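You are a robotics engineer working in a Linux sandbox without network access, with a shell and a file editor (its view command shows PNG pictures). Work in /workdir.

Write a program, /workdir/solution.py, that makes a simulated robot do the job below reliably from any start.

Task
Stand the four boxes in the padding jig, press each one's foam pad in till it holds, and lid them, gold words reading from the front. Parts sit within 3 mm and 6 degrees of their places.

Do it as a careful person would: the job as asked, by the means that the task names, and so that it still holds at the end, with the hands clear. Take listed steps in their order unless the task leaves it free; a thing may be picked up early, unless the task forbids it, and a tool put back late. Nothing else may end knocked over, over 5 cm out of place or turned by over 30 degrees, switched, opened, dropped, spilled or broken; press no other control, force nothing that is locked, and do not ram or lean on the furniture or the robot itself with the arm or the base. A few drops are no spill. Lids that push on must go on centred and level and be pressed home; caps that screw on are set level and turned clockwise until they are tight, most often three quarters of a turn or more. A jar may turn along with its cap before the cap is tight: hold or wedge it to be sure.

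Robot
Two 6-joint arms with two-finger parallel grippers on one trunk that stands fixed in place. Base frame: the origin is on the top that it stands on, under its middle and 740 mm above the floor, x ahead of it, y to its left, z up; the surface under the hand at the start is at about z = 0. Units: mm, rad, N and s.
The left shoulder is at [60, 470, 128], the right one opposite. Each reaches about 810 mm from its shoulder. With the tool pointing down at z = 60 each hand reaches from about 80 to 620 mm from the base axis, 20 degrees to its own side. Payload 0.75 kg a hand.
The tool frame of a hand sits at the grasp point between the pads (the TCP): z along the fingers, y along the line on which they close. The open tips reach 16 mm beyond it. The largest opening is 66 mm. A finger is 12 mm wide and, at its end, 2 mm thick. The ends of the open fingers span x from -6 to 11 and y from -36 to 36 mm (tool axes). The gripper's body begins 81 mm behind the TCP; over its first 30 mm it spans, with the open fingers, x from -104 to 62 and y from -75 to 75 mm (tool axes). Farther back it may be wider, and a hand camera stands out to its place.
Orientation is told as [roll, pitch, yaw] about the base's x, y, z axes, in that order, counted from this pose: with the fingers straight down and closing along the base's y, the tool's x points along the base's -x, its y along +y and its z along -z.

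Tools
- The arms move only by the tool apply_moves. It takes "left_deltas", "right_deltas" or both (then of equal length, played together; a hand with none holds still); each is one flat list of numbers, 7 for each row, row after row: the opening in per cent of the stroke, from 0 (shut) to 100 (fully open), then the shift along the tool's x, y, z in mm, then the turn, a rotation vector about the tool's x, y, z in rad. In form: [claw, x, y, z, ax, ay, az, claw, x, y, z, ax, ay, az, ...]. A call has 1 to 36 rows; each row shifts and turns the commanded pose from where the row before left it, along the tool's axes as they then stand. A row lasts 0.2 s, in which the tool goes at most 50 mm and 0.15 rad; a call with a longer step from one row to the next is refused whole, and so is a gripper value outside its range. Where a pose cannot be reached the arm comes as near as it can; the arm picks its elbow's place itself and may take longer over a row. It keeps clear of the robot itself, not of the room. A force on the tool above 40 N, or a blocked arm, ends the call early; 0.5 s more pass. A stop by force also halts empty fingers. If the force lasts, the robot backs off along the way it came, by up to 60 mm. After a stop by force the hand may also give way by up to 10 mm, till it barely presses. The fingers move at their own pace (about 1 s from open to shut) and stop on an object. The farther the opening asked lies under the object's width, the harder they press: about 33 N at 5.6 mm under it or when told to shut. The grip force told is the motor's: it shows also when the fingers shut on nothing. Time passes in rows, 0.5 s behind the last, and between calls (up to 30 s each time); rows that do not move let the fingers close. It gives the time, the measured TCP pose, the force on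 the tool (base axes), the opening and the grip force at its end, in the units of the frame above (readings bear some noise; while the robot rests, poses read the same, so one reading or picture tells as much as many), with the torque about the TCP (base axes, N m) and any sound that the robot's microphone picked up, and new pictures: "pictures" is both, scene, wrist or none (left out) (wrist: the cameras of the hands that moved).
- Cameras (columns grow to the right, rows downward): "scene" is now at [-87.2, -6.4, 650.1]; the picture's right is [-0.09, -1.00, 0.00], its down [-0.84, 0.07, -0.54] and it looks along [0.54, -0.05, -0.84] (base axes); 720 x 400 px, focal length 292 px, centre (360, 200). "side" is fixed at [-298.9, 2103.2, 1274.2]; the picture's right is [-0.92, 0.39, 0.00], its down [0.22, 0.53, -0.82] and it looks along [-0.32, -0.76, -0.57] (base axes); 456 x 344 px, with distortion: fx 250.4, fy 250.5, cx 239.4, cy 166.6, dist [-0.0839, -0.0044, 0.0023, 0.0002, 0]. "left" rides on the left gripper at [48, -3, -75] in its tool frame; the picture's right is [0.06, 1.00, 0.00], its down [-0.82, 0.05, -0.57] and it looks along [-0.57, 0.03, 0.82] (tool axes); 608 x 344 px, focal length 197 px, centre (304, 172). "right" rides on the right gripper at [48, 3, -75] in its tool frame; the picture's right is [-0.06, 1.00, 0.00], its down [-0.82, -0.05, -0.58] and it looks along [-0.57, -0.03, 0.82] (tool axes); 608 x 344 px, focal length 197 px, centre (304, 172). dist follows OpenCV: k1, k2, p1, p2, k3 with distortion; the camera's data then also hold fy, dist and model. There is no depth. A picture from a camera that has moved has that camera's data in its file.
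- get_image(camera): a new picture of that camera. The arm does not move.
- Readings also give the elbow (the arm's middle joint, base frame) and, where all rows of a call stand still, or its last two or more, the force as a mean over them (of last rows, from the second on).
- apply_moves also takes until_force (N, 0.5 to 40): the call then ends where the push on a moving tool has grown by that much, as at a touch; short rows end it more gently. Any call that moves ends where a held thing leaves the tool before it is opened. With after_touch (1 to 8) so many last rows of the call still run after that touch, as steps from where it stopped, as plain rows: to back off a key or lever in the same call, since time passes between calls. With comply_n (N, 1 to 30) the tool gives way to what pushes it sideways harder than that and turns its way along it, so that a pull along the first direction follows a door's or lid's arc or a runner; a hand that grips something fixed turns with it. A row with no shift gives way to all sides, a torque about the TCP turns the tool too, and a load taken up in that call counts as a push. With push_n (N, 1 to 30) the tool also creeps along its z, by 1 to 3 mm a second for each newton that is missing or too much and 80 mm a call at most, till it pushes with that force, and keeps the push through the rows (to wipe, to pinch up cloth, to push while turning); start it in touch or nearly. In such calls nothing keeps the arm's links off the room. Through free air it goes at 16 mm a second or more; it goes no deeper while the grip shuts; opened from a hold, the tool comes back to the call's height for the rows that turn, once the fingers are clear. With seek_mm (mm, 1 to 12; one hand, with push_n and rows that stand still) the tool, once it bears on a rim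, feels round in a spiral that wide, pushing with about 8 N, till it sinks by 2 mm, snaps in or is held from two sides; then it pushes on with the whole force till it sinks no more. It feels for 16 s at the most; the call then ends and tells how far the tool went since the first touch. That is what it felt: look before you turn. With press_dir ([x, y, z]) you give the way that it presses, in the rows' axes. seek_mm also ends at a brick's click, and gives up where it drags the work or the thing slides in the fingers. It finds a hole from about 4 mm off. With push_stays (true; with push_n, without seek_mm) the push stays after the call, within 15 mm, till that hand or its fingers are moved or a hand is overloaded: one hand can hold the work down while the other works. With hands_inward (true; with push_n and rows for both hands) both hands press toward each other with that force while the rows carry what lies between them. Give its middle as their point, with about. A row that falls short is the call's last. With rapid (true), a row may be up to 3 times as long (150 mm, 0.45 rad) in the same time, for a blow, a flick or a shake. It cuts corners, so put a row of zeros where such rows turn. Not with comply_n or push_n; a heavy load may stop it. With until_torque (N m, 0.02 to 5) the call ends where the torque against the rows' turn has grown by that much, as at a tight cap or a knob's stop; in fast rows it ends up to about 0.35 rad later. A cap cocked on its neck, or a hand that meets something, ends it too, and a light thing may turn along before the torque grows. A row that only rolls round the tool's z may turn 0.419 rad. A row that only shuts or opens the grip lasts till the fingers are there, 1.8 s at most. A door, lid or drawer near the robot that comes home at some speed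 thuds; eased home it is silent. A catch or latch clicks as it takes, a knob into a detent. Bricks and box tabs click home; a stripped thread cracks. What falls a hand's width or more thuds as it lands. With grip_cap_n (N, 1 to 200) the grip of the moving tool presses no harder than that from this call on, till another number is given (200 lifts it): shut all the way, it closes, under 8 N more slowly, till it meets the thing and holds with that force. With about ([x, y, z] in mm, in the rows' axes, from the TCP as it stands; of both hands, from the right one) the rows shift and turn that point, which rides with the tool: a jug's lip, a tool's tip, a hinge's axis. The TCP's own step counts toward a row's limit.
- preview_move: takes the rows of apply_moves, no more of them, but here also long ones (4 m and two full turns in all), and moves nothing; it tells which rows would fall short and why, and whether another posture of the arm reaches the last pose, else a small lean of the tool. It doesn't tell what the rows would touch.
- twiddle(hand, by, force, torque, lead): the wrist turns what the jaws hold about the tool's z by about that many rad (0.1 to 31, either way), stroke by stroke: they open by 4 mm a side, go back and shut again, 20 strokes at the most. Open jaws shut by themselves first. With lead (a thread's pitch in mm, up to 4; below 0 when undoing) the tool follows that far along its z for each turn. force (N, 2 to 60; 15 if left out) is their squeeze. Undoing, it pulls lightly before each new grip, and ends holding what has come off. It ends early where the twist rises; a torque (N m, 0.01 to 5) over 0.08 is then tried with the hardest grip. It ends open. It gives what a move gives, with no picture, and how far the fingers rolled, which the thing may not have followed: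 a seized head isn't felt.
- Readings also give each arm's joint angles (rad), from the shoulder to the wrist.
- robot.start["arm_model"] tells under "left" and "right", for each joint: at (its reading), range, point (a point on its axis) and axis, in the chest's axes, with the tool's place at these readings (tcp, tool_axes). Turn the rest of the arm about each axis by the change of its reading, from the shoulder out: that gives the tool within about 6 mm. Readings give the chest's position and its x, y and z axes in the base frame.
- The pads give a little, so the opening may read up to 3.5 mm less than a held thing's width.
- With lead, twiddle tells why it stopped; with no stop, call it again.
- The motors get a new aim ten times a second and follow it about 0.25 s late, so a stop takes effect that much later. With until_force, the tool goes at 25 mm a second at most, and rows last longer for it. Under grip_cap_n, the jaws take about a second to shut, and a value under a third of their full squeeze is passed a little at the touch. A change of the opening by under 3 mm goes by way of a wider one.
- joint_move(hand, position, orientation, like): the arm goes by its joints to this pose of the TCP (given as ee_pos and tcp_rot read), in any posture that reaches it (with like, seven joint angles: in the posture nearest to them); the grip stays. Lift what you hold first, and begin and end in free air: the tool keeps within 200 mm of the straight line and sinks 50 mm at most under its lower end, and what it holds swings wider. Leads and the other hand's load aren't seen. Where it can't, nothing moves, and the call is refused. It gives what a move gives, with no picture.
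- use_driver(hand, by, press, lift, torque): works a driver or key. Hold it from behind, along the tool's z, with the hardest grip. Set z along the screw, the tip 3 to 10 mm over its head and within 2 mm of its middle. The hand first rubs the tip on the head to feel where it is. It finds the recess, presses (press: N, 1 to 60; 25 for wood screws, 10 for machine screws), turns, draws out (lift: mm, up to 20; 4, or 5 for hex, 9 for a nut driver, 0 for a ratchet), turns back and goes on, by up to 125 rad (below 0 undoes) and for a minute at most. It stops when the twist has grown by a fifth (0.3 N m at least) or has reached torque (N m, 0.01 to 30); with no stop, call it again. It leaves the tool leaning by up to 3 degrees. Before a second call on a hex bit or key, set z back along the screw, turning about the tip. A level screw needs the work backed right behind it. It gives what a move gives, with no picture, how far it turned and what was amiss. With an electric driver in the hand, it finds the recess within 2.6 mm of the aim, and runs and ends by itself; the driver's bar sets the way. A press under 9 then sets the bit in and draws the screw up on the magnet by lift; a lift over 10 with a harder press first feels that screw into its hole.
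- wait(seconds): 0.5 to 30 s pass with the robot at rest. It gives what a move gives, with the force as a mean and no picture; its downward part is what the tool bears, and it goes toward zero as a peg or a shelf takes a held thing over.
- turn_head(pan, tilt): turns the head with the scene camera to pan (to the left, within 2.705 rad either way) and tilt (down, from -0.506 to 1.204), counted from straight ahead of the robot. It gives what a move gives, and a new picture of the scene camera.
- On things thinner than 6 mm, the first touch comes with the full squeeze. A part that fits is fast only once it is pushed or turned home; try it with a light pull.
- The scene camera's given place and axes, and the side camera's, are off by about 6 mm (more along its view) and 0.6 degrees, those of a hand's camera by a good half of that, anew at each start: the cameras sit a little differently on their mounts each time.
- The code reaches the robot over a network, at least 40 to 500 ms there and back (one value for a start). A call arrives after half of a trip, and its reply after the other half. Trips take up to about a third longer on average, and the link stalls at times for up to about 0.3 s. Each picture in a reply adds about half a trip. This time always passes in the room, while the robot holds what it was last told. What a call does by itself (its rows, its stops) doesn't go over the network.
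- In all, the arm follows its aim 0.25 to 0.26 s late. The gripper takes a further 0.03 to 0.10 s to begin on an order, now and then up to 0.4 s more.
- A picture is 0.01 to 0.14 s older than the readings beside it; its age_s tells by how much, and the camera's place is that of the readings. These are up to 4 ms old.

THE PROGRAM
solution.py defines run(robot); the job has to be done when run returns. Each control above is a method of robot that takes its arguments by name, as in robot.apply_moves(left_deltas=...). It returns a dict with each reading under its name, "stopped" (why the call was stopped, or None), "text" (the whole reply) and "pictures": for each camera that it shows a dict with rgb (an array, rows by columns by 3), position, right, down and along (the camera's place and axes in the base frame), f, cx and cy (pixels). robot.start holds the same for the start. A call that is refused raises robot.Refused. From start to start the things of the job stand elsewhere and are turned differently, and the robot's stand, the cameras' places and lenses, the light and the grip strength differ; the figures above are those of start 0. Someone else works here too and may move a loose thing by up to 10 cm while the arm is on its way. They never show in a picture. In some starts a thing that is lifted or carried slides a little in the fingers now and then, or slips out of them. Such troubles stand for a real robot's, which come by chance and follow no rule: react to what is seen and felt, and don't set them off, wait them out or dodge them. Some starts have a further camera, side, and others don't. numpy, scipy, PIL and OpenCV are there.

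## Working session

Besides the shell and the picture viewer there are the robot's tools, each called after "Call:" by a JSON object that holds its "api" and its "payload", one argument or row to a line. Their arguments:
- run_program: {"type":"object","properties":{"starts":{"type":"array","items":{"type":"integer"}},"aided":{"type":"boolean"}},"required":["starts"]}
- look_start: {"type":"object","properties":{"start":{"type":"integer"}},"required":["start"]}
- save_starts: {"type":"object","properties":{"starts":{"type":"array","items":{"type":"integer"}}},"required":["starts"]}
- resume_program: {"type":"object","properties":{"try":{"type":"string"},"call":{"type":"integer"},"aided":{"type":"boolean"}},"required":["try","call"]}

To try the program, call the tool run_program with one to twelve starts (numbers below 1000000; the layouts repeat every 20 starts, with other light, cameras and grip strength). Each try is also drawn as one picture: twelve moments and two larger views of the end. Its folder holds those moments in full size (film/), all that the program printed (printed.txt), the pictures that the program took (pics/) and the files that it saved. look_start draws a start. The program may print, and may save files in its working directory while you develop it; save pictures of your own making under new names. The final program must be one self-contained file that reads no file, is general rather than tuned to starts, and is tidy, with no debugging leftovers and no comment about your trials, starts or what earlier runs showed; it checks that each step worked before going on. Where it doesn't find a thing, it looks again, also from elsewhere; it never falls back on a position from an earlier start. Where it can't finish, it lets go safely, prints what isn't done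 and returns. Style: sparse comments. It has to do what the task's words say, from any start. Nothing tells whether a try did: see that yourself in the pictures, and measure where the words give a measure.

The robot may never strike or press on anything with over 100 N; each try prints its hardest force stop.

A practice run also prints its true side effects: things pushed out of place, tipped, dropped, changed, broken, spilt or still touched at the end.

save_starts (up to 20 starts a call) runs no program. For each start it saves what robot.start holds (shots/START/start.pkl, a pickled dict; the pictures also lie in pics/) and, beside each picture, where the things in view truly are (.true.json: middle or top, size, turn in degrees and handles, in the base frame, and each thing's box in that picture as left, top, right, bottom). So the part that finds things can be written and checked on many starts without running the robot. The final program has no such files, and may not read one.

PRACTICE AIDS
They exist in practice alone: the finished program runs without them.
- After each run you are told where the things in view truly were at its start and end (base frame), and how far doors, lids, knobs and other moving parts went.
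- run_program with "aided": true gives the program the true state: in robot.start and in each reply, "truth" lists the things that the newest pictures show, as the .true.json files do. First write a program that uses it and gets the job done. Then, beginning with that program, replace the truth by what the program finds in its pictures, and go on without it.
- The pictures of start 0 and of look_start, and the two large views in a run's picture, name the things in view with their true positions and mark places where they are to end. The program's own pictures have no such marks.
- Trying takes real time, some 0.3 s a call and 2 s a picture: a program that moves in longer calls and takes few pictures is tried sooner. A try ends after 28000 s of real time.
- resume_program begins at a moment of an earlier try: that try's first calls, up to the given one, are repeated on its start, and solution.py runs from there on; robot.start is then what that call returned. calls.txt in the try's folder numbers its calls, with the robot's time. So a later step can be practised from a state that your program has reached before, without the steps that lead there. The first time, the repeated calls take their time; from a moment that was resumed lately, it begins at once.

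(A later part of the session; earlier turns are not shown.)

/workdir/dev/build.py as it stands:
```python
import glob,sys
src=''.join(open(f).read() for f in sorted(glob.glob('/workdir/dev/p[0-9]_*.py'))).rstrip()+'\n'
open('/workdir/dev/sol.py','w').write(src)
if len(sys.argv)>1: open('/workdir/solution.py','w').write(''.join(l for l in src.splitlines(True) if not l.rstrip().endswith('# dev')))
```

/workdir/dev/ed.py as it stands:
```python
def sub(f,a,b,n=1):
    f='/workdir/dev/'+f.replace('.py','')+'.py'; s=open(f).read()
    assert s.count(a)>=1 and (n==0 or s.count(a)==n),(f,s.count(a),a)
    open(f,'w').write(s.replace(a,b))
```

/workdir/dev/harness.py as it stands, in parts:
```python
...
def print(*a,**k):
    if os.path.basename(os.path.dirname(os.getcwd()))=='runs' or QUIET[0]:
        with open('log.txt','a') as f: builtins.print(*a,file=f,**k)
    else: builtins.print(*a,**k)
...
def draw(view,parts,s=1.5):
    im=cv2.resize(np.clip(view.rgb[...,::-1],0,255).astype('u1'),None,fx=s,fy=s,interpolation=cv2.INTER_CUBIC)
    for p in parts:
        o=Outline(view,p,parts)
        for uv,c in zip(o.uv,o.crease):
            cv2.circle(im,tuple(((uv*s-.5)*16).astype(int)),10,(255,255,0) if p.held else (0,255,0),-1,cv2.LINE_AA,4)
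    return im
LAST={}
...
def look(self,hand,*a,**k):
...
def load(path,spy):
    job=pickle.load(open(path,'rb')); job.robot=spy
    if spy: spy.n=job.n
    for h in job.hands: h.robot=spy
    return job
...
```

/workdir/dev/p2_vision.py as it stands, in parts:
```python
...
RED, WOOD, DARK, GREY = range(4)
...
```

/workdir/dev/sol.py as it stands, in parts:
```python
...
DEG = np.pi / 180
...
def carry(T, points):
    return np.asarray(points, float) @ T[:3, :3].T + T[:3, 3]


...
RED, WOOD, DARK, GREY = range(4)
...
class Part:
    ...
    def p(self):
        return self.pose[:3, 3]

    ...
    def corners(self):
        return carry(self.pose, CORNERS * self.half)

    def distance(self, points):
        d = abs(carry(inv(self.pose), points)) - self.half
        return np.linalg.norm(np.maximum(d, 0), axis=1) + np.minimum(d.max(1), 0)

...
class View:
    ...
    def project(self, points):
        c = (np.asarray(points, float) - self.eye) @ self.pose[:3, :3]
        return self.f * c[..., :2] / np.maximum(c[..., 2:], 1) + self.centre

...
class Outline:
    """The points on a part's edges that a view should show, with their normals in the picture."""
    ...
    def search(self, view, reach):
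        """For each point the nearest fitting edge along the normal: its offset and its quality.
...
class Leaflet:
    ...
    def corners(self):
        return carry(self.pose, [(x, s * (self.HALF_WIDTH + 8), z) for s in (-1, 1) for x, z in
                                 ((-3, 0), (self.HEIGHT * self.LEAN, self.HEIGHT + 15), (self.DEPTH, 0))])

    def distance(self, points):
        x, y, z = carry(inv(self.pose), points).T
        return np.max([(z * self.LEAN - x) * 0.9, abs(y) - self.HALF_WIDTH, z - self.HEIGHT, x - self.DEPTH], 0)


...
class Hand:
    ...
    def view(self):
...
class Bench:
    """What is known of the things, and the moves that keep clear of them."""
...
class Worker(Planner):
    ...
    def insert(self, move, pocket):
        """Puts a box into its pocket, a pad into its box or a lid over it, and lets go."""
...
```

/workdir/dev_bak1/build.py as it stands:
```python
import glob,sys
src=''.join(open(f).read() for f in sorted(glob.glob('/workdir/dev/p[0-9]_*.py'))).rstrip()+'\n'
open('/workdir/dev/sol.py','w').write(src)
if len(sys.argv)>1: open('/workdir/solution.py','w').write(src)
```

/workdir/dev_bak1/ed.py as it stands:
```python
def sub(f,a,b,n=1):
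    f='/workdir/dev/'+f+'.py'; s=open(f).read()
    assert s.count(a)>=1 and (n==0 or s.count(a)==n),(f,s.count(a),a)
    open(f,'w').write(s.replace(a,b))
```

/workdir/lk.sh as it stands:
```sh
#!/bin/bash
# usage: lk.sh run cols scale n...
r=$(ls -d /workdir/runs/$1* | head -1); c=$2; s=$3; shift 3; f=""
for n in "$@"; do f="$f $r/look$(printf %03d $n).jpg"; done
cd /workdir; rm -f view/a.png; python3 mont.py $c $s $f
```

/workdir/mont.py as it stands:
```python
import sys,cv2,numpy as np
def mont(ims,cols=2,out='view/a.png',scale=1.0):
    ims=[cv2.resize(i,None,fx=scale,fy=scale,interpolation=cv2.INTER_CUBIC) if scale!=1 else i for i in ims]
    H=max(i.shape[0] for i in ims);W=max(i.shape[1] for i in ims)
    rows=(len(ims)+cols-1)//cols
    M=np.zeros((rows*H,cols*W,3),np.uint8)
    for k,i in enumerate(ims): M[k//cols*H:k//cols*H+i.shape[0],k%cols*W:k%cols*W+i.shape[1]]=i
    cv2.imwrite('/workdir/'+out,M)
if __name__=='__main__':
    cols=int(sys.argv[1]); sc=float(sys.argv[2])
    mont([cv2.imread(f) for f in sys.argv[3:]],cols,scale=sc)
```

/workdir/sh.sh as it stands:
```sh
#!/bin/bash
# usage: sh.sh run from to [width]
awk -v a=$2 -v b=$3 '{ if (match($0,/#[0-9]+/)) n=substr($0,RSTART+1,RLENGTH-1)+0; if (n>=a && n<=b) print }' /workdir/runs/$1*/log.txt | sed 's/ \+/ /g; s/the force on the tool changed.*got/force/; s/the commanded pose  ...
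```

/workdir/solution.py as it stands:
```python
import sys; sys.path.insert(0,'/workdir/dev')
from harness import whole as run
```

```bash
cd /workdir && ./sh.sh 033_start76 15 28 260; ls runs/033_start76/look0[12]*.jpg | tr -d '\n' | sed 's/runs.033_start76.look//g; s/.jpg/ /g'; ./lk.sh 033_start76 2 0.72 $(ls runs/033_start76/look02*.jpg | sed 's/.*look0//; s/.jpg//' | tail -5 | head -4)
```

```text
 look#16 r at [205.07 104.57 83.82] d [ 1.46 -2.32 -1.36] [0.76 0.21 0.58] | jig:0.99/35 rbox:0.78/96 epad:1.00/35 rpad:1.00/50
 look#18 r at [203.65 107.33 59.29] d [ 0.29 -0.07 -0.94] [-0.02 -0.09 -0.21] | jig:0.97/35 rbox:0.94/123 epad:1.00/23 rpad:1.00/37
 #19 right {'until_force': 12} pos [196.7, 109.9, 31.0] F [0.8, 1.8, 0.8] w 66.0 0.0 
 #20 right {'grip_cap_n': 14} pos [196.6, 109.2, 28.8] F [-0.2, -0.2, 2.6] w 48.5 11.8 
 lift r 27 moved [-0.5 -0.92 19.21] dq [ -2. -12. -48. -2. 71. 11.]
 look#21 r at [203.16 107.04 49.39] d [0. 0.1 0.01] [-0.03 0.09 0.01] | jig:0.87/27 rbox*:0.92/66 epad:1.00/16 rpad:1.00/31 | grip [-0.21 -0.19 14.79] [ 0.02 -19.4 -0.15]
 look#22 r at [ 285.53 -105.04 68.02] d [1.57 0.31 0.46] [-0.35 0.06 -0.24] | jig:0.99/224 rbox*:0.87/67 epad:0.89/11 rlid:0.36/31 rpad:1.00/17 | grip [-0.72 -0.07 15.26] [ 0.01 -19.38 -0.14]
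 look#24 r at [ 282.75 -105.66 55.24] d [-0.5 -0.05 -0.26] [ 0.13 0.05 -0.13] | jig:0.99/222 rbox*:0.93/67 epad:0.94/9 rlid:0.29/28 rpad:1.00/18 | grip [-0.78 -0.05 15.54] [ -0.01 -19.28 -0.1 ]
lined ring box [-0.07 0.61 1.82 -0. 0. 0. ]
 #25 right {'until_force': 7} pos [275.0, -105.9, 39.5] F [1.0, -1.2, 7.1] w 48.5 11.8 
 look#25 r at [ 283.6 -105.69 41.08] d [ 0.29 0.35 -0.12] [-0.03 0.07 0.06] | jig:0.98/180 rbox*:0.86/69 epad:0.97/8 rlid:0.37/22 rpad:1.00/21 | grip [-0.5 -0.11 15.71] [ -0. -16.36 -0.12]
in ring box [0.45 0.54 0.1 ] depth 6.57
 #26 right {'grip_cap_n': 200} pos [275.1, -105.8, 39.5] F [-0.7, -0.9, 0.4] w 61.4 0.0 
 lift r 26 moved [-0.97 -0.02 18.55] dq [ 0. -21. -30. 0. 61. 16.]
 #28 right {'grip_cap_n': 200} pos [275.3, -103.8, 87.1] F [0.1, 0.0, -2.1] w 65.5 0.1 
 look#28 r at [ 283.5 -103.53 89.35] d [-0.25 0.15 0.56] [-0.33 -0.06 -0.13] | jig:0.97/227 epad:0.96/25 rlid:1.00/34 rlid:0.65/40 rpad:1.00/16 rbox:0.78/97
check ring box 0.78 97.27 [-0.93 1.01 0. 0. 0. -0.01]
The ring box is in its place.
TRUTH [] mine [ 277.5 -105.31 26. ]
saved s1 at call 28
STEP (('ring', -45, -52.3), 'box') call 28
012 014 016 018 021 022 024 025 028 
```

View /workdir/view/a.png

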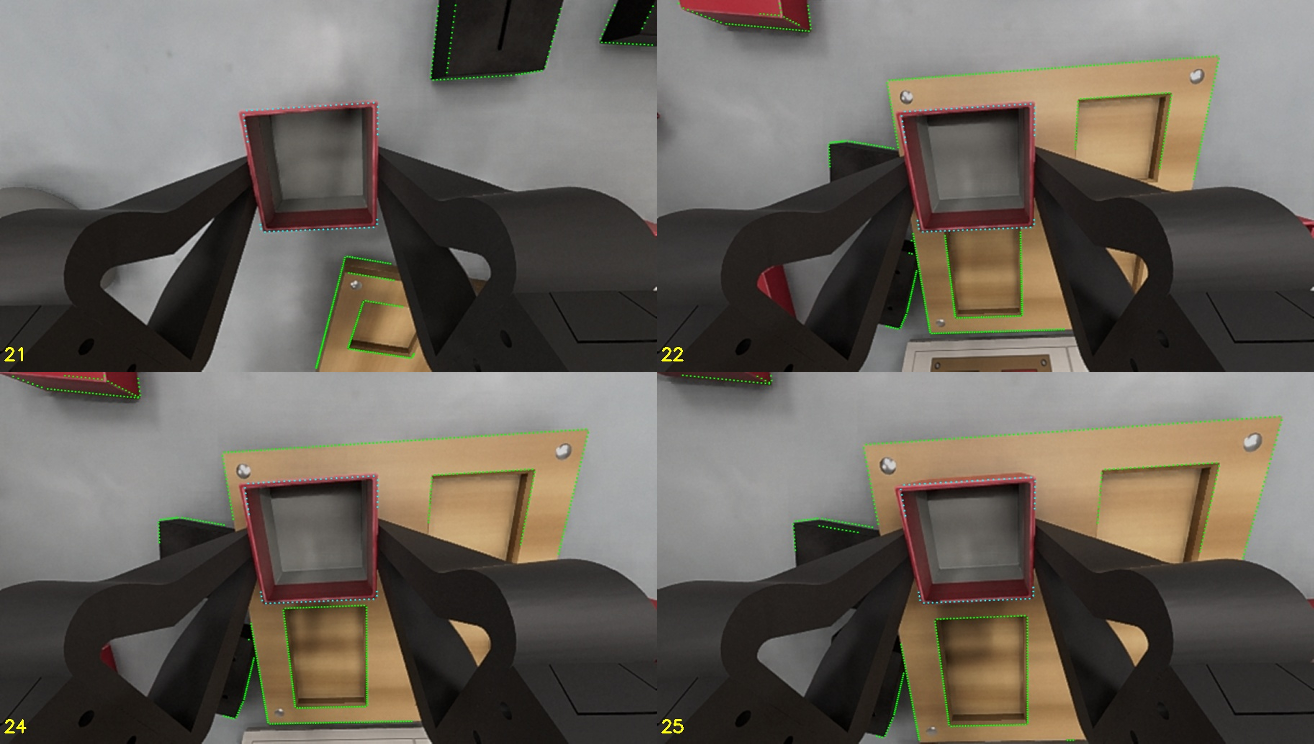

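```bash
cd /workdir && cat > dev/t38.py <<'E'
import sys,glob,re; sys.path.insert(0,'/workdir/dev')
from harness import *
import harness
from multiprocessing import Pool
sol.Bench.look=harness._look
def pitch(T):
    R=T[:3,:3]; k=np.argmax(abs(R[2])); a=R[:,k]*np.sign(R[2,k]); return np.arctan2(a[0],a[2])/DEG
def one(f):
    job=load(f,None)
    hs=[h for h in job.hands if h.picture is not None and h.load]
    if not hs: return
    h=hs[0]; p=h.load
    if p.slack<2 or p.corners()[:,2].min()>45 or job.jig.distance([p.p*(1,1,0)])[0]<0: return
    g=h.grip; job.look(h)
    return str(p),p.upright,f[-22:-4],pitch(g),pitch(h.grip)-pitch(g),(h.grip-g)[0,3],(h.grip-g)[2,3],p.found
fs=sorted(glob.glob('runs/03[23]*/look*.pkl'))
with Pool(2) as P: r=[x for x in P.map(one,fs,16) if x]
pickle.dump(r,open('dev/t38.pkl','wb'))
for k in sorted({x[:2] for x in r}):
    a=np.array([x[3:] for x in r if x[:2]==k])
    for lo,hi in ((-90,-7),(-7,7),(7,90)):
        b=a[(a[:,0]>lo)&(a[:,0]<=hi)]
        if len(b): print(k,(lo,hi),len(b),'dpitch pct',np.percentile(b[:,1],[0,10,50,90,100]),'dx',np.percentile(b[:,2],[10,50,90]),'dz',np.percentile(b[:,3],[10,50,90]))
E
time python3 dev/t38.py | grep -v second
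```

```text
('earring box', np.False_) (-90, -7) 1 dpitch pct [-4.16 -4.16 -4.16 -4.16 -4.16] dx [0.74 0.74 0.74] dz [-0.81 -0.81 -0.81]
('earring box', np.False_) (-7, 7) 24 dpitch pct [-2.94 -1.71 -0.76  0.26  0.52] dx [-2.83 -0.59  0.33] dz [-0.21  0.71  1.95]
('earring box', np.False_) (7, 90) 1 dpitch pct [0.56 0.56 0.56 0.56 0.56] dx [-1.88 -1.88 -1.88] dz [0.47 0.47 0.47]
('earring box', np.True_) (-90, -7) 8 dpitch pct [-3.14 -2.78 -0.93 -0.16 -0.11] dx [-0.06  0.07  0.32] dz [-0.26  0.06  0.59]
('earring box', np.True_) (-7, 7) 90 dpitch pct [-1.81 -1.2  -0.32  0.04  2.64] dx [-0.55 -0.04  0.07] dz [-0.41  0.08  0.89]
('earring lid', np.True_) (-90, -7) 8 dpitch pct [-1.01 -0.69 -0.3   0.45  0.58] dx [-0.09  0.13  0.8 ] dz [-0.46 -0.16  0.17]
('earring lid', np.True_) (-7, 7) 83 dpitch pct [-1.07 -0.49 -0.09  0.38  1.04] dx [-0.44 -0.01  0.21] dz [-0.29 -0.05  0.11]
('earring pad', np.True_) (-7, 7) 100 dpitch pct [-1.48 -0.47 -0.03  0.41  3.88] dx [-0.39  0.01  0.57] dz [-0.72 -0.17  0.06]
('ring box', np.False_) (-90, -7) 51 dpitch pct [-5.8  -2.24  1.83  3.29  3.76] dx [-0.32  0.28  0.97] dz [-0.47  0.9   1.51]
('ring box', np.True_) (-90, -7) 9 dpitch pct [-4.39 -4.06 -0.24  0.55  2.92] dx [-0.96  0.    0.37] dz [-0.36  0.11  0.82]
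('ring box', np.True_) (-7, 7) 80 dpitch pct [-3.06 -1.11 -0.43  0.8   1.51] dx [-0.72 -0.27  0.36] dz [-0.78  0.13  1.19]
('ring box', np.True_) (7, 90) 4 dpitch pct [-0.97 -0.81 -0.37 -0.28 -0.27] dx [-0.92 -0.47 -0.32] dz [0.14 0.24 0.38]
('ring lid', np.True_) (-90, -7) 17 dpitch pct [-0.6  -0.29  0.06  0.37  0.63] dx [-0.37 -0.02  0.2 ] dz [-0.23 -0.01  0.13]
('ring lid', np.True_) (-7, 7) 63 dpitch pct [-22.18  -0.67  -0.18   0.35   2.52] dx [-0.28  0.02  0.41] dz [-0.57 -0.06  0.13]
('ring lid', np.True_) (7, 90) 6 dpitch pct [-0.68 -0.49 -0.07  0.77  1.3 ] dx [-0.68 -0.52 -0.12] dz [-0.47 -0.2   0.08]
('ring pad', np.True_) (-7, 7) 90 dpitch pct [-1.   -0.84 -0.01  0.55  1.47] dx [-0.33  0.02  0.26] dz [-0.41 -0.12  0.13]
real	0m48.071s
user	1m27.238s
sys	0m2.416s
```

```bash
cd /workdir && cat > dev/t39.py <<'E'
import sys,glob,re; sys.path.insert(0,'/workdir/dev')
from harness import *
import harness
sol.Bench.look=harness._look
def pitch(T):
    R=T[:3,:3]; k=np.argmax(abs(R[2])); a=R[:,k]*np.sign(R[2,k]); return np.arctan2(a[0],a[2])/DEG
ims=[]
for f in sys.argv[1:]:
    job=load(f,None); h=[h for h in job.hands if h.picture is not None and h.load][0]; p=h.load
    v=h.view(); c=v.project(p.p).astype(int); s=3.5
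    crop=lambda im: im[int((c[1]-90)*s):int((c[1]-90)*s)+500,int((c[0]-90)*s):int((c[0]-90)*s)+600]
    a=crop(draw(v,[p],s)); g=h.grip
    job.look(h); print(pitch(g),g[:3,3],'->',pitch(h.grip),h.grip[:3,3],p.found)
    ims.append(np.hstack([a,crop(draw(LAST['view'],[p],s))]))
cv2.imwrite('view/a.png',np.vstack(ims))
E
python3 dev/t39.py runs/033_start76/look021.pkl runs/033_start76/look025.pkl; python3 -c "
import pickle
for x in pickle.load(open('dev/t38.pkl','rb')):
    if x[1] and abs(x[4])>2.4: print(x[0],x[2],[round(float(a),2) for a in x[3:]])"
```

```text
-15.009807759689265 [ 0.85 -0.   13.87] -> -19.400303109032695 [-0.21 -0.19 14.79] 0.9242424242424242
-19.284840324685895 [-0.78 -0.05 15.54] -> -16.36235518874382 [-0.5  -0.11 15.71] 0.8571428571428571
ring box 32_start56/look021 [-14.77, -3.98, -0.93, 0.8, 0.84]
ring box 32_start56/look047 [-0.17, -3.06, -1.18, -1.3, 0.84]
ring lid 32_start56/look308 [-1.22, 2.52, -0.19, -0.53, 0.99]
ring lid 32_start58/look261 [-0.48, -22.18, 0.16, -1.28, 0.94]
ring box 32_start61/look067 [-28.2, -2.61, 0.72, -1.22, 0.98]
earring box 32_start61/look126 [-27.57, -2.63, 0.04, 0.07, 0.89]
earring pad 32_start61/look246 [0.06, 3.88, 1.23, -0.24, 0.98]
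ring box 32_start65/look064 [0.15, -2.72, -0.14, 1.32, 0.89]
earring box 33_start72/look081 [-27.64, -3.14, 0.24, 0.05, 0.83]
earring box 33_start72/look131 [0.29, 2.64, -2.25, -0.42, 0.91]
ring box 33_start76/look021 [-15.01, -4.39, -1.06, 0.92, 0.92]
ring box 33_start76/look025 [-19.28, 2.92, 0.28, 0.17, 0.86]
```

View /workdir/view/a.png

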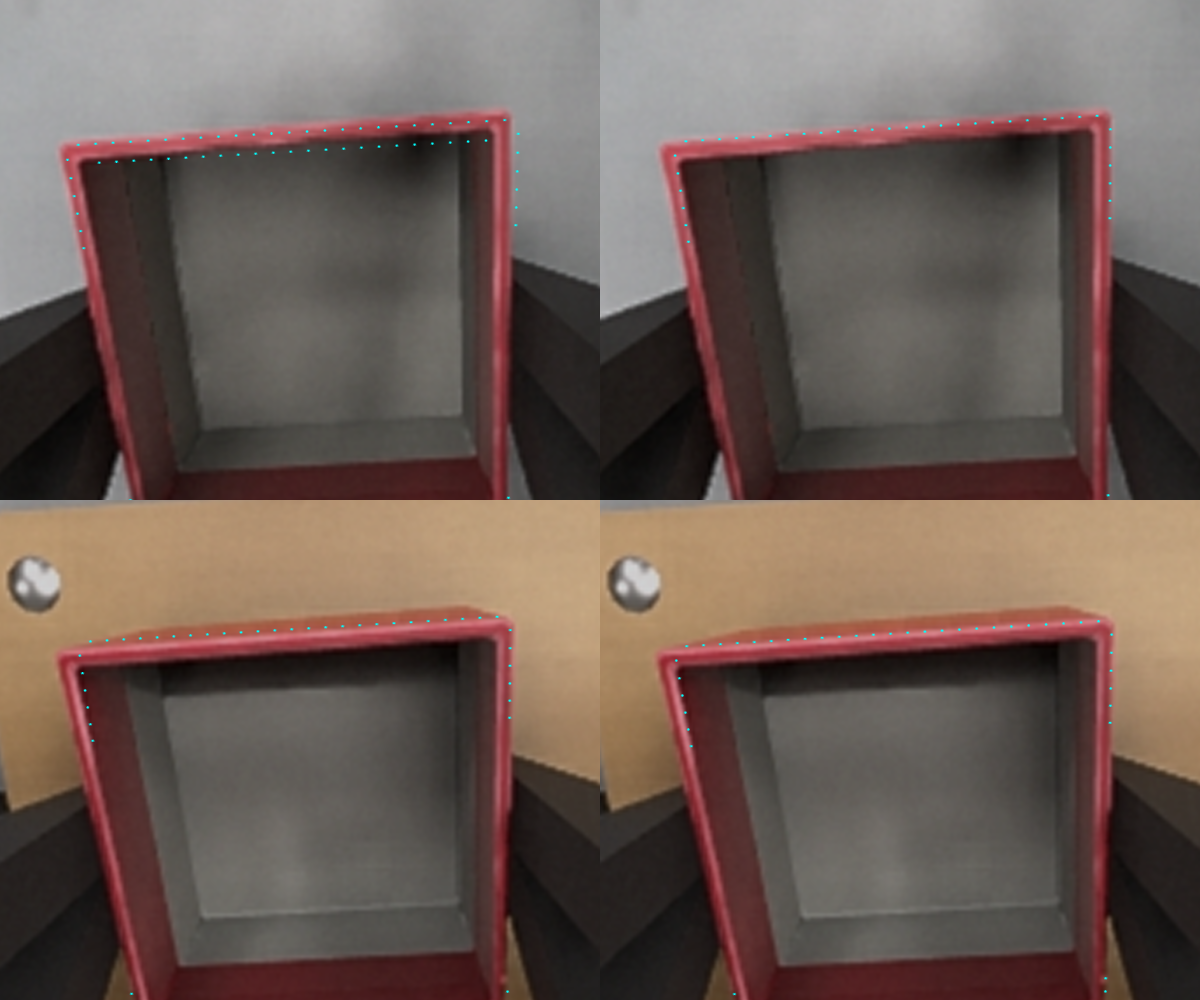

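```bash
cd /workdir && python3 - <<'E'
import sys,re; sys.path.insert(0,'dev')
from ed import sub
sub('p2_vision','''        crease = (c1 > 0) & (c2 > 0) & ~pocket
        uv = view.project(points)
        keep = ((c1 > 0) | (c2 > 0)) &''','''        seen1, seen2 = (c > GRAZING * (part.colour == RED) for c in (c1, c2))
        crease = seen1 & seen2 & ~pocket
        uv = view.project(points)
        keep = (seen1 | seen2) &''')
E
sed -n 1,30p dev/p2_vision.py
```

```text
# ---------------------------------------------------------------- models

RED, WOOD, DARK, GREY = range(4)
CORNERS = np.array([[x, y, z] for x in (-1, 1) for y in (-1, 1) for z in (-1, 1)], float)


def edge_points(a, b, face1, face2, pocket=False, spacing=2.0):
    """Rows of: point, tangent, the normals of the two faces that meet there, pocket flag."""
    length = np.linalg.norm(b - a)
    t = np.linspace(1.5, length - 1.5, max(2, int(length / spacing))) / length
    rest = np.r_[(b - a) / length, face1, face2, pocket]
    return np.c_[a + t[:, None] * (b - a), np.tile(rest, (len(t), 1))]


def rim_points(centre, half, up, pocket=False):
    rows = []
    for across, along in ((X, Y), (Y, X)):
        for s in (-1, 1):
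            mid = centre + s * across * (across[:2] @ half)
            reach = along * (along[:2] @ half)
            rows.append(edge_points(mid - reach, mid + reach, up, -s * across, pocket))
    return rows


class Part:
    def __init__(self, style, kind, pose):
        self.style, self.kind, self.key, self.pose = style, kind, (style, kind), pose
        self.size = np.array(SIZES[self.key], float)
        self.half = h = self.size / 2
        self.colour = {'pad': DARK, 'jig': WOOD}.get(kind, RED)
```

```bash
cd /workdir && python3 - <<'E'
import sys,re; sys.path.insert(0,'dev')
from ed import sub
sub('p2_vision','''RED, WOOD, DARK, GREY = range(4)
''','''RED, WOOD, DARK, GREY = range(4)
# A glossy face that is seen at a smaller angle mirrors the room and loses its colour.
GRAZING = 0.1
''')
sub('p2_vision','''        # A face that is seen at a grazing angle mirrors the room and loses its colour.
''','')
E
python3 dev/build.py
python3 - <<'E'
s=open('/workdir/dev/t38.py').read()
s=s.replace("def pitch","sol.GRAZING=float(sys.argv[1])\ndef pitch").replace("fs=sorted(glob.glob('runs/03[23]*/look*.pkl'))","fs=sorted(glob.glob('runs/03[23]*/look*.pkl'))\nif os.path.exists('dev/t38f.pkl'): fs=pickle.load(open('dev/t38f.pkl','rb'))")
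s=s.replace("f[-22:-4]","f").replace("pickle.dump(r,open('dev/t38.pkl','wb'))","pickle.dump(r,open('dev/t38.pkl','wb')); pickle.dump([x[2] for x in r if 'pad' not in x[0]],open('dev/t38f.pkl','wb'))")
s=s.replace("if len(b): print(k,","if len(b)>3: print(k[0],int(k[1]),").replace("'dx',np.percentile(b[:,2],[10,50,90]),'dz',np.percentile(b[:,3],[10,50,90]))","'dz',np.percentile(b[:,3],[10,50,90]),'found',np.percentile(b[:,4],[0,10,50]))")
open('/workdir/dev/t38.py','w').write(s)
E
for g in 0 0.1 0.17 0.25; do echo G $g; python3 dev/t38.py $g | grep -v -E "second|pad"; done
```

```text
G 0
earring box 0 (-7, 7) 24 dpitch pct [-2.94 -1.71 -0.76  0.26  0.52] dz [-0.21  0.71  1.95] found [0.75 0.81 0.97]
earring box 1 (-90, -7) 8 dpitch pct [-3.14 -2.78 -0.93 -0.16 -0.11] dz [-0.26  0.06  0.59] found [0.58 0.67 0.77]
earring box 1 (-7, 7) 90 dpitch pct [-1.81 -1.2  -0.32  0.04  2.64] dz [-0.41  0.08  0.89] found [0.57 0.84 0.92]
earring lid 1 (-90, -7) 8 dpitch pct [-1.01 -0.69 -0.3   0.45  0.58] dz [-0.46 -0.16  0.17] found [0.99 1.   1.  ]
earring lid 1 (-7, 7) 83 dpitch pct [-1.07 -0.49 -0.09  0.38  1.04] dz [-0.29 -0.05  0.11] found [0.77 0.98 1.  ]
ring box 0 (-90, -7) 51 dpitch pct [-5.8  -2.24  1.83  3.29  3.76] dz [-0.47  0.9   1.51] found [0.8  0.87 0.95]
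ring box 1 (-90, -7) 9 dpitch pct [-4.39 -4.06 -0.24  0.55  2.92] dz [-0.36  0.11  0.82] found [0.84 0.85 0.92]
ring box 1 (-7, 7) 80 dpitch pct [-3.06 -1.11 -0.43  0.8   1.51] dz [-0.78  0.13  1.19] found [0.69 0.78 0.86]
ring box 1 (7, 90) 4 dpitch pct [-0.97 -0.81 -0.37 -0.28 -0.27] dz [0.14 0.24 0.38] found [0.84 0.85 0.88]
ring lid 1 (-90, -7) 17 dpitch pct [-0.6  -0.29  0.06  0.37  0.63] dz [-0.23 -0.01  0.13] found [0.93 0.96 1.  ]
ring lid 1 (-7, 7) 63 dpitch pct [-22.18  -0.67  -0.18   0.35   2.52] dz [-0.57 -0.06  0.13] found [0.75 0.93 0.99]
ring lid 1 (7, 90) 6 dpitch pct [-0.68 -0.49 -0.07  0.77  1.3 ] dz [-0.47 -0.2   0.08] found [0.94 0.97 1.  ]
G 0.1
earring box 0 (-7, 7) 24 dpitch pct [-4.42 -2.16 -1.01 -0.02  0.06] dz [-0.39  0.51  1.55] found [0.8  0.81 0.95]
earring box 1 (-90, -7) 8 dpitch pct [-3.14 -2.78 -0.93 -0.16 -0.11] dz [-0.26  0.06  0.59] found [0.58 0.67 0.77]
earring box 1 (-7, 7) 90 dpitch pct [-1.84 -1.16 -0.25  1.05  3.18] dz [-0.41  0.19  1.09] found [0.52 0.79 0.89]
earring lid 1 (-90, -7) 8 dpitch pct [-1.01 -0.69 -0.3   0.45  0.58] dz [-0.46 -0.16  0.17] found [0.99 1.   1.  ]
earring lid 1 (-7, 7) 83 dpitch pct [-1.39 -0.74 -0.37 -0.03  0.74] dz [-0.52 -0.12  0.07] found [0.74 0.93 0.99]
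ring box 0 (-90, -7) 51 dpitch pct [-5.79 -2.19  1.84  3.29  3.76] dz [-0.47  0.82  1.46] found [0.8  0.86 0.95]
ring box 1 (-90, -7) 9 dpitch pct [-6.88 -5.92 -1.87  0.45  2.92] dz [-0.36  0.17  0.64] found [0.78 0.82 0.93]
ring box 1 (-7, 7) 80 dpitch pct [-3.06 -1.11 -0.51  0.72  1.37] dz [-0.78  0.16  1.19] found [0.71 0.79 0.87]
ring box 1 (7, 90) 4 dpitch pct [-0.97 -0.81 -0.37 -0.28 -0.27] dz [0.14 0.24 0.38] found [0.84 0.85 0.88]
ring lid 1 (-90, -7) 17 dpitch pct [-0.6  -0.29  0.06  0.37  0.63] dz [-0.23 -0.01  0.13] found [0.93 0.96 1.  ]
ring lid 1 (-7, 7) 63 dpitch pct [-22.18  -0.67  -0.17   0.38   2.52] dz [-0.56 -0.06  0.13] found [0.75 0.93 0.99]
ring lid 1 (7, 90) 6 dpitch pct [-0.68 -0.49 -0.07  0.77  1.3 ] dz [-0.47 -0.2   0.08] found [0.94 0.97 1.  ]
G 0.17
earring box 0 (-7, 7) 24 dpitch pct [-4.42 -2.57 -1.54 -0.81  0.9 ] dz [-0.5   0.4   1.49] found [0.77 0.8  0.93]
earring box 1 (-90, -7) 8 dpitch pct [-3.14 -2.78 -0.56 -0.05  0.1 ] dz [-0.27  0.06  0.94] found [0.58 0.69 0.81]
earring box 1 (-7, 7) 90 dpitch pct [-1.84 -1.16 -0.23  1.81  4.48] dz [-0.41  0.29  1.25] found [0.52 0.71 0.86]
earring lid 1 (-90, -7) 8 dpitch pct [-1.01 -0.69 -0.3   0.45  0.58] dz [-0.46 -0.16  0.17] found [0.99 1.   1.  ]
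earring lid 1 (-7, 7) 83 dpitch pct [-1.96 -0.86 -0.37 -0.03  0.74] dz [-0.52 -0.12  0.07] found [0.74 0.92 0.99]
ring box 0 (-90, -7) 51 dpitch pct [-5.79 -2.19  1.84  3.29  3.76] dz [-0.47  0.82  1.46] found [0.8  0.86 0.95]
ring box 1 (-90, -7) 9 dpitch pct [-5.68 -5.13 -1.23  0.41  2.72] dz [-0.45 -0.    0.67] found [0.64 0.75 0.93]
ring box 1 (-7, 7) 80 dpitch pct [-3.45 -1.9  -0.66  0.53  1.51] dz [-0.69  0.32  1.31] found [0.73 0.79 0.9 ]
ring box 1 (7, 90) 4 dpitch pct [-0.97 -0.81 -0.37 -0.28 -0.27] dz [0.14 0.24 0.38] found [0.84 0.85 0.88]
ring lid 1 (-90, -7) 17 dpitch pct [-0.6  -0.29  0.06  0.37  0.63] dz [-0.23 -0.01  0.13] found [0.93 0.96 1.  ]
ring lid 1 (-7, 7) 63 dpitch pct [-22.18  -0.6   -0.07   0.66   1.94] dz [-0.56 -0.12  0.17] found [0.82 0.93 0.99]
ring lid 1 (7, 90) 6 dpitch pct [-0.68 -0.49 -0.07  0.77  1.3 ] dz [-0.47 -0.2   0.08] found [0.94 0.97 1.  ]
G 0.25
earring box 0 (-7, 7) 24 dpitch pct [-4.42 -2.57 -1.54 -0.84 -0.43] dz [-0.5   0.4   0.72] found [0.77 0.8  0.9 ]
earring box 1 (-90, -7) 8 dpitch pct [-2.68 -2.52 -1.36 -0.39 -0.13] dz [-0.33 -0.12  0.33] found [0.51 0.61 0.77]
earring box 1 (-7, 7) 90 dpitch pct [-1.79 -1.12 -0.26  0.64  2.71] dz [-0.45  0.07  0.85] found [0.   0.61 0.78]
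earring lid 1 (-90, -7) 8 dpitch pct [-1.01 -0.69 -0.3   0.45  0.58] dz [-0.46 -0.16  0.17] found [0.99 1.   1.  ]
earring lid 1 (-7, 7) 83 dpitch pct [-1.96 -0.86 -0.37 -0.03  0.74] dz [-0.52 -0.12  0.07] found [0.74 0.92 0.99]
ring box 0 (-90, -7) 51 dpitch pct [-5.79 -2.19  1.84  3.29  3.76] dz [-0.47  0.82  1.46] found [0.8  0.86 0.95]
ring box 1 (-90, -7) 9 dpitch pct [-5.77 -3.03 -1.1   1.78  2.83] dz [-0.45 -0.    0.44] found [0.65 0.73 0.92]
ring box 1 (-7, 7) 80 dpitch pct [-3.46 -1.78 -0.99  0.32  1.57] dz [-0.65  0.2   1.08] found [0.61 0.64 0.8 ]
ring box 1 (7, 90) 4 dpitch pct [-0.84 -0.73 -0.4  -0.32 -0.31] dz [0.05 0.14 0.29] found [0.82 0.83 0.85]
ring lid 1 (-90, -7) 17 dpitch pct [-0.6  -0.29  0.06  0.37  0.63] dz [-0.23 -0.01  0.13] found [0.93 0.96 1.  ]
ring lid 1 (-7, 7) 63 dpitch pct [-19.93  -0.32   0.41   1.15   2.43] dz [-0.51 -0.15  0.2 ] found [0.67 0.74 0.94]
ring lid 1 (7, 90) 6 dpitch pct [-0.68 -0.49 -0.07  0.77  1.3 ] dz [-0.47 -0.2   0.08] found [0.94 0.97 1.  ]
```

```bash
cd /workdir && python3 - <<'E'
import sys,re; sys.path.insert(0,'dev')
from ed import sub
sub('p2_vision','''# A glossy face that is seen at a smaller angle mirrors the room and loses its colour.
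GRAZING = 0.1
''','')
sub('p2_vision','''        seen1, seen2 = (c > GRAZING * (part.colour == RED) for c in (c1, c2))
        crease = seen1 & seen2 & ~pocket
        uv = view.project(points)
        keep = (seen1 | seen2) &''','''        crease = (c1 > 0) & (c2 > 0) & ~pocket
        uv = view.project(points)
        keep = ((c1 > 0) | (c2 > 0)) &''')
sub('p2_vision','''        self.plain =''','''        # A face that is seen at a grazing angle mirrors the room and loses its colour.
        self.plain =''')
E
python3 dev/build.py; cat > dev/t40.py <<'E'
import sys,glob,re; sys.path.insert(0,'/workdir/dev')
from harness import *
import harness
sol.Bench.look=harness._look
ims=[]
for f in sys.argv[1:]:
    job=load(f,None); h=[h for h in job.hands if h.picture is not None and h.load][0]; p=h.load
    v=h.view(); c=v.project(p.p).astype(int); s=4
    print('cam',h.camera[:3,3],'w',h.width)
    o=Outline(v,p,[p]); off,q=o.search(v,5)
    g=carry(h.grip,o.local)
    for i in range(0,len(off)):
        if abs(g[i,1])>24 or i%6==0: print(g[i].round(0),int(o.crease[i]),round(off[i],1),round(q[i],2),end=' | ')
    print()
    im=draw(v,[p],s); 
    cl=cv2.resize((v.classes[...,::-1]*255).clip(0,255).astype('u1'),None,fx=s,fy=s,interpolation=cv2.INTER_NEAREST)
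    cl[cv2.resize(v.blind,None,fx=s,fy=s,interpolation=cv2.INTER_NEAREST)>0]//=3
    crop=lambda im: im[int((c[1]-80)*s):int((c[1]-80)*s)+620,int((c[0]-80)*s):int((c[0]-80)*s)+640]
    ims.append(np.hstack([crop(im),crop(cl)]))
cv2.imwrite('view/a.png',np.vstack(ims))
E
python3 dev/t40.py runs/033_start76/look021.pkl
```

```text
cam [ 49.69   7.89 -73.91] w 48.5
[-19. -23.  -9.] 0 0.1 0.85 | [-19. -12.  -9.] 0 0.1 0.88 | [-19.   0.  -9.] 0 -0.3 0.81 | [-19.  12.  -9.] 0 -0.3 0.98 | [-19.  24.  -9.] 0 -0.9 1.0 | [ 29. -14.   4.] 0 0.3 0.83 | [29. -2.  4.] 0 1.8 0.8 | [29. 10.  4.] 0 1.6 1.0 | [29. 22.  4.] 0 1.7 1.0 | [-17. -25.  -9.] 0 -0.5 0.87 | [-16. -25.  -8.] 0 -0.4 0.73 | [-14. -25.  -8.] 0 -0.4 0.84 | [ 18. -25.   1.] 0 0.8 0.96 | [ 20. -25.   2.] 0 0.9 0.86 | [ 22. -25.   2.] 0 1.0 0.87 | [ 24. -25.   3.] 0 0.9 0.86 | [ 26. -25.   3.] 0 1.1 0.96 | [ 28. -25.   4.] 0 1.4 1.0 | [-17.  25.  -9.] 0 -0.3 1.0 | [-16.  25.  -8.] 0 -0.3 1.0 | [18. 25.  1.] 0 -1.8 1.0 | [20. 25.  2.] 0 -2.0 0.99 | [22. 25.  2.] 0 -1.9 1.0 | [24. 25.  3.] 0 -2.1 1.0 | [26. 25.  3.] 0 -2.3 0.98 | [28. 25.  4.] 0 -2.4 0.98 | [ 27. -12.   3.] 0 -2.0 0.89 | [27. -0.  3.] 0 -2.5 0.76 | [27. 12.  3.] 0 -3.1 1.0 | 
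```

View /workdir/view/a.png

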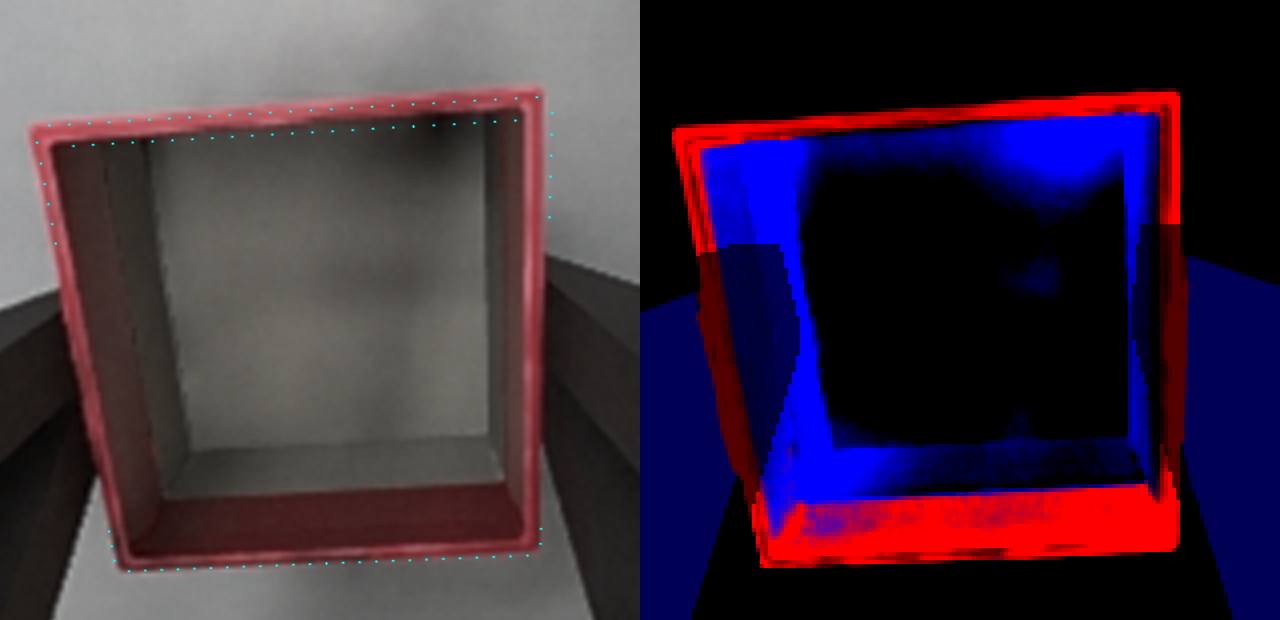

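```bash
cd /workdir && sed -i 's/^sol.GRAZING=float(sys.argv\[1\])/exec(sys.argv[1])/' dev/t38.py && for g in "sol.IN_HAND=np.array([0,.3,0,.003,0,.015])" "sol.IN_HAND=np.array([0,.6,0,.01,0,.015])" "sol.IN_HAND=np.array([0,.6,0,.01,0,.015]);sol.SLIDING=np.array([1,0,1,0,.01,0])"; do echo G $g; python3 dev/t38.py "$g" | grep -v -E "second|pad"; done
```

```text
G sol.IN_HAND=np.array([0,.3,0,.003,0,.015])
earring box 0 (-7, 7) 24 dpitch pct [-3.92 -1.85 -0.63  0.53  1.1 ] dz [-0.43  0.64  1.76] found [0.66 0.8  0.97]
earring box 1 (-90, -7) 8 dpitch pct [-3.19 -3.12 -1.77 -0.05  0.18] dz [-0.47  0.02  0.58] found [0.7  0.72 0.78]
earring box 1 (-7, 7) 90 dpitch pct [-1.81 -1.19 -0.29  0.06  2.81] dz [-0.43  0.09  1.  ] found [0.82 0.87 0.93]
earring lid 1 (-90, -7) 8 dpitch pct [-0.99 -0.67 -0.32  0.46  0.46] dz [-0.46 -0.16  0.17] found [0.99 1.   1.  ]
earring lid 1 (-7, 7) 83 dpitch pct [-1.08 -0.51 -0.09  0.39  1.05] dz [-0.29 -0.06  0.13] found [0.77 0.97 1.  ]
ring box 0 (-90, -7) 51 dpitch pct [-10.73  -2.56   1.64   3.51   4.02] dz [-0.47  0.81  1.49] found [0.8  0.86 0.95]
ring box 1 (-90, -7) 9 dpitch pct [-2.6  -2.   -0.18  1.6   3.12] dz [-0.46 -0.04  0.2 ] found [0.92 0.93 0.96]
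ring box 1 (-7, 7) 80 dpitch pct [-3.13 -1.08 -0.53  0.8   1.43] dz [-0.8   0.16  1.1 ] found [0.71 0.79 0.86]
ring box 1 (7, 90) 4 dpitch pct [-1.09 -1.02 -0.66 -0.32 -0.26] dz [0.15 0.3  0.36] found [0.84 0.85 0.89]
ring lid 1 (-90, -7) 17 dpitch pct [-0.49 -0.29  0.09  0.39  0.53] dz [-0.21 -0.01  0.14] found [0.93 0.96 1.  ]
ring lid 1 (-7, 7) 63 dpitch pct [-21.24  -0.63  -0.2    0.47   2.51] dz [-0.53 -0.07  0.12] found [0.75 0.94 0.99]
ring lid 1 (7, 90) 6 dpitch pct [-0.6  -0.44 -0.07  0.38  0.51] dz [-0.41 -0.16  0.08] found [0.94 0.96 1.  ]
G sol.IN_HAND=np.array([0,.6,0,.01,0,.015])
earring box 0 (-7, 7) 24 dpitch pct [-4.24 -2.08 -1.01  0.13  1.77] dz [-0.46  0.41  1.68] found [0.8  0.86 0.97]
earring box 1 (-90, -7) 8 dpitch pct [-3.22 -2.87 -1.67 -0.01  0.22] dz [-0.15  0.05  0.62] found [0.72 0.72 0.81]
earring box 1 (-7, 7) 90 dpitch pct [-1.8  -1.21 -0.29  0.06  2.76] dz [-0.42  0.11  1.  ] found [0.82 0.87 0.92]
earring lid 1 (-90, -7) 8 dpitch pct [-1.01 -0.69 -0.33  0.46  0.46] dz [-0.46 -0.15  0.18] found [0.99 0.99 1.  ]
earring lid 1 (-7, 7) 83 dpitch pct [-1.1  -0.51 -0.11  0.38  1.04] dz [-0.29 -0.04  0.14] found [0.77 0.97 1.  ]
ring box 0 (-90, -7) 51 dpitch pct [-10.62  -3.03   1.66   3.52   4.01] dz [-0.48  0.81  1.52] found [0.8  0.87 0.94]
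ring box 1 (-90, -7) 9 dpitch pct [-2.63 -2.01 -0.17  1.89  2.97] dz [-0.56 -0.05  0.23] found [0.91 0.91 0.96]
ring box 1 (-7, 7) 80 dpitch pct [-3.09 -1.1  -0.45  0.78  1.37] dz [-0.74  0.16  1.16] found [0.71 0.77 0.87]
ring box 1 (7, 90) 4 dpitch pct [-1.06 -1.03 -0.68 -0.31 -0.28] dz [0.16 0.32 0.41] found [0.85 0.85 0.88]
ring lid 1 (-90, -7) 17 dpitch pct [-0.48 -0.32  0.13  0.38  0.5 ] dz [-0.21 -0.01  0.14] found [0.93 0.96 1.  ]
ring lid 1 (-7, 7) 63 dpitch pct [-21.98  -0.59  -0.19   0.31   1.77] dz [-0.52 -0.07  0.13] found [0.74 0.94 0.99]
ring lid 1 (7, 90) 6 dpitch pct [-0.55 -0.41 -0.08  0.69  1.13] dz [-0.45 -0.23  0.07] found [1. 1. 1.]
G sol.IN_HAND=np.array([0,.6,0,.01,0,.015]);sol.SLIDING=np.array([1,0,1,0,.01,0])
earring box 0 (-7, 7) 24 dpitch pct [-2.88 -1.33 -0.6   0.15  1.05] dz [-0.48  0.4   1.67] found [0.83 0.9  0.99]
earring box 1 (-90, -7) 8 dpitch pct [-2.01 -1.74 -0.93 -0.07 -0.04] dz [-0.07  0.09  0.37] found [0.65 0.71 0.81]
earring box 1 (-7, 7) 90 dpitch pct [-1.68 -1.06 -0.29  0.05  2.41] dz [-0.43  0.11  0.98] found [0.82 0.86 0.92]
earring lid 1 (-90, -7) 8 dpitch pct [-0.77 -0.56 -0.27  0.36  0.38] dz [-0.45 -0.15  0.15] found [0.99 0.99 1.  ]
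earring lid 1 (-7, 7) 83 dpitch pct [-0.98 -0.46 -0.08  0.35  0.97] dz [-0.29 -0.04  0.14] found [0.77 0.97 1.  ]
ring box 0 (-90, -7) 51 dpitch pct [-1.96 -0.3   0.15  0.93  1.93] dz [-0.42  0.37  1.04] found [0.78 0.79 0.94]
ring box 1 (-90, -7) 9 dpitch pct [-1.22 -0.98 -0.06  1.67  7.74] dz [-1.08 -0.05  0.18] found [0.89 0.93 0.96]
ring box 1 (-7, 7) 80 dpitch pct [-2.8  -0.87 -0.37  0.86  1.54] dz [-0.73  0.16  1.22] found [0.69 0.76 0.85]
ring box 1 (7, 90) 4 dpitch pct [-0.79 -0.66 -0.33 -0.21 -0.16] dz [0.14 0.3  0.35] found [0.85 0.86 0.9 ]
ring lid 1 (-90, -7) 17 dpitch pct [-0.36 -0.21  0.09  0.25  0.3 ] dz [-0.21 -0.    0.14] found [0.93 0.96 1.  ]
ring lid 1 (-7, 7) 63 dpitch pct [-22.89  -0.5   -0.16   0.2    1.73] dz [-0.54 -0.09  0.12] found [0.74 0.94 0.99]
ring lid 1 (7, 90) 6 dpitch pct [-0.31 -0.27 -0.07  0.07  0.11] dz [-0.4  -0.14  0.07] found [1. 1. 1.]
```

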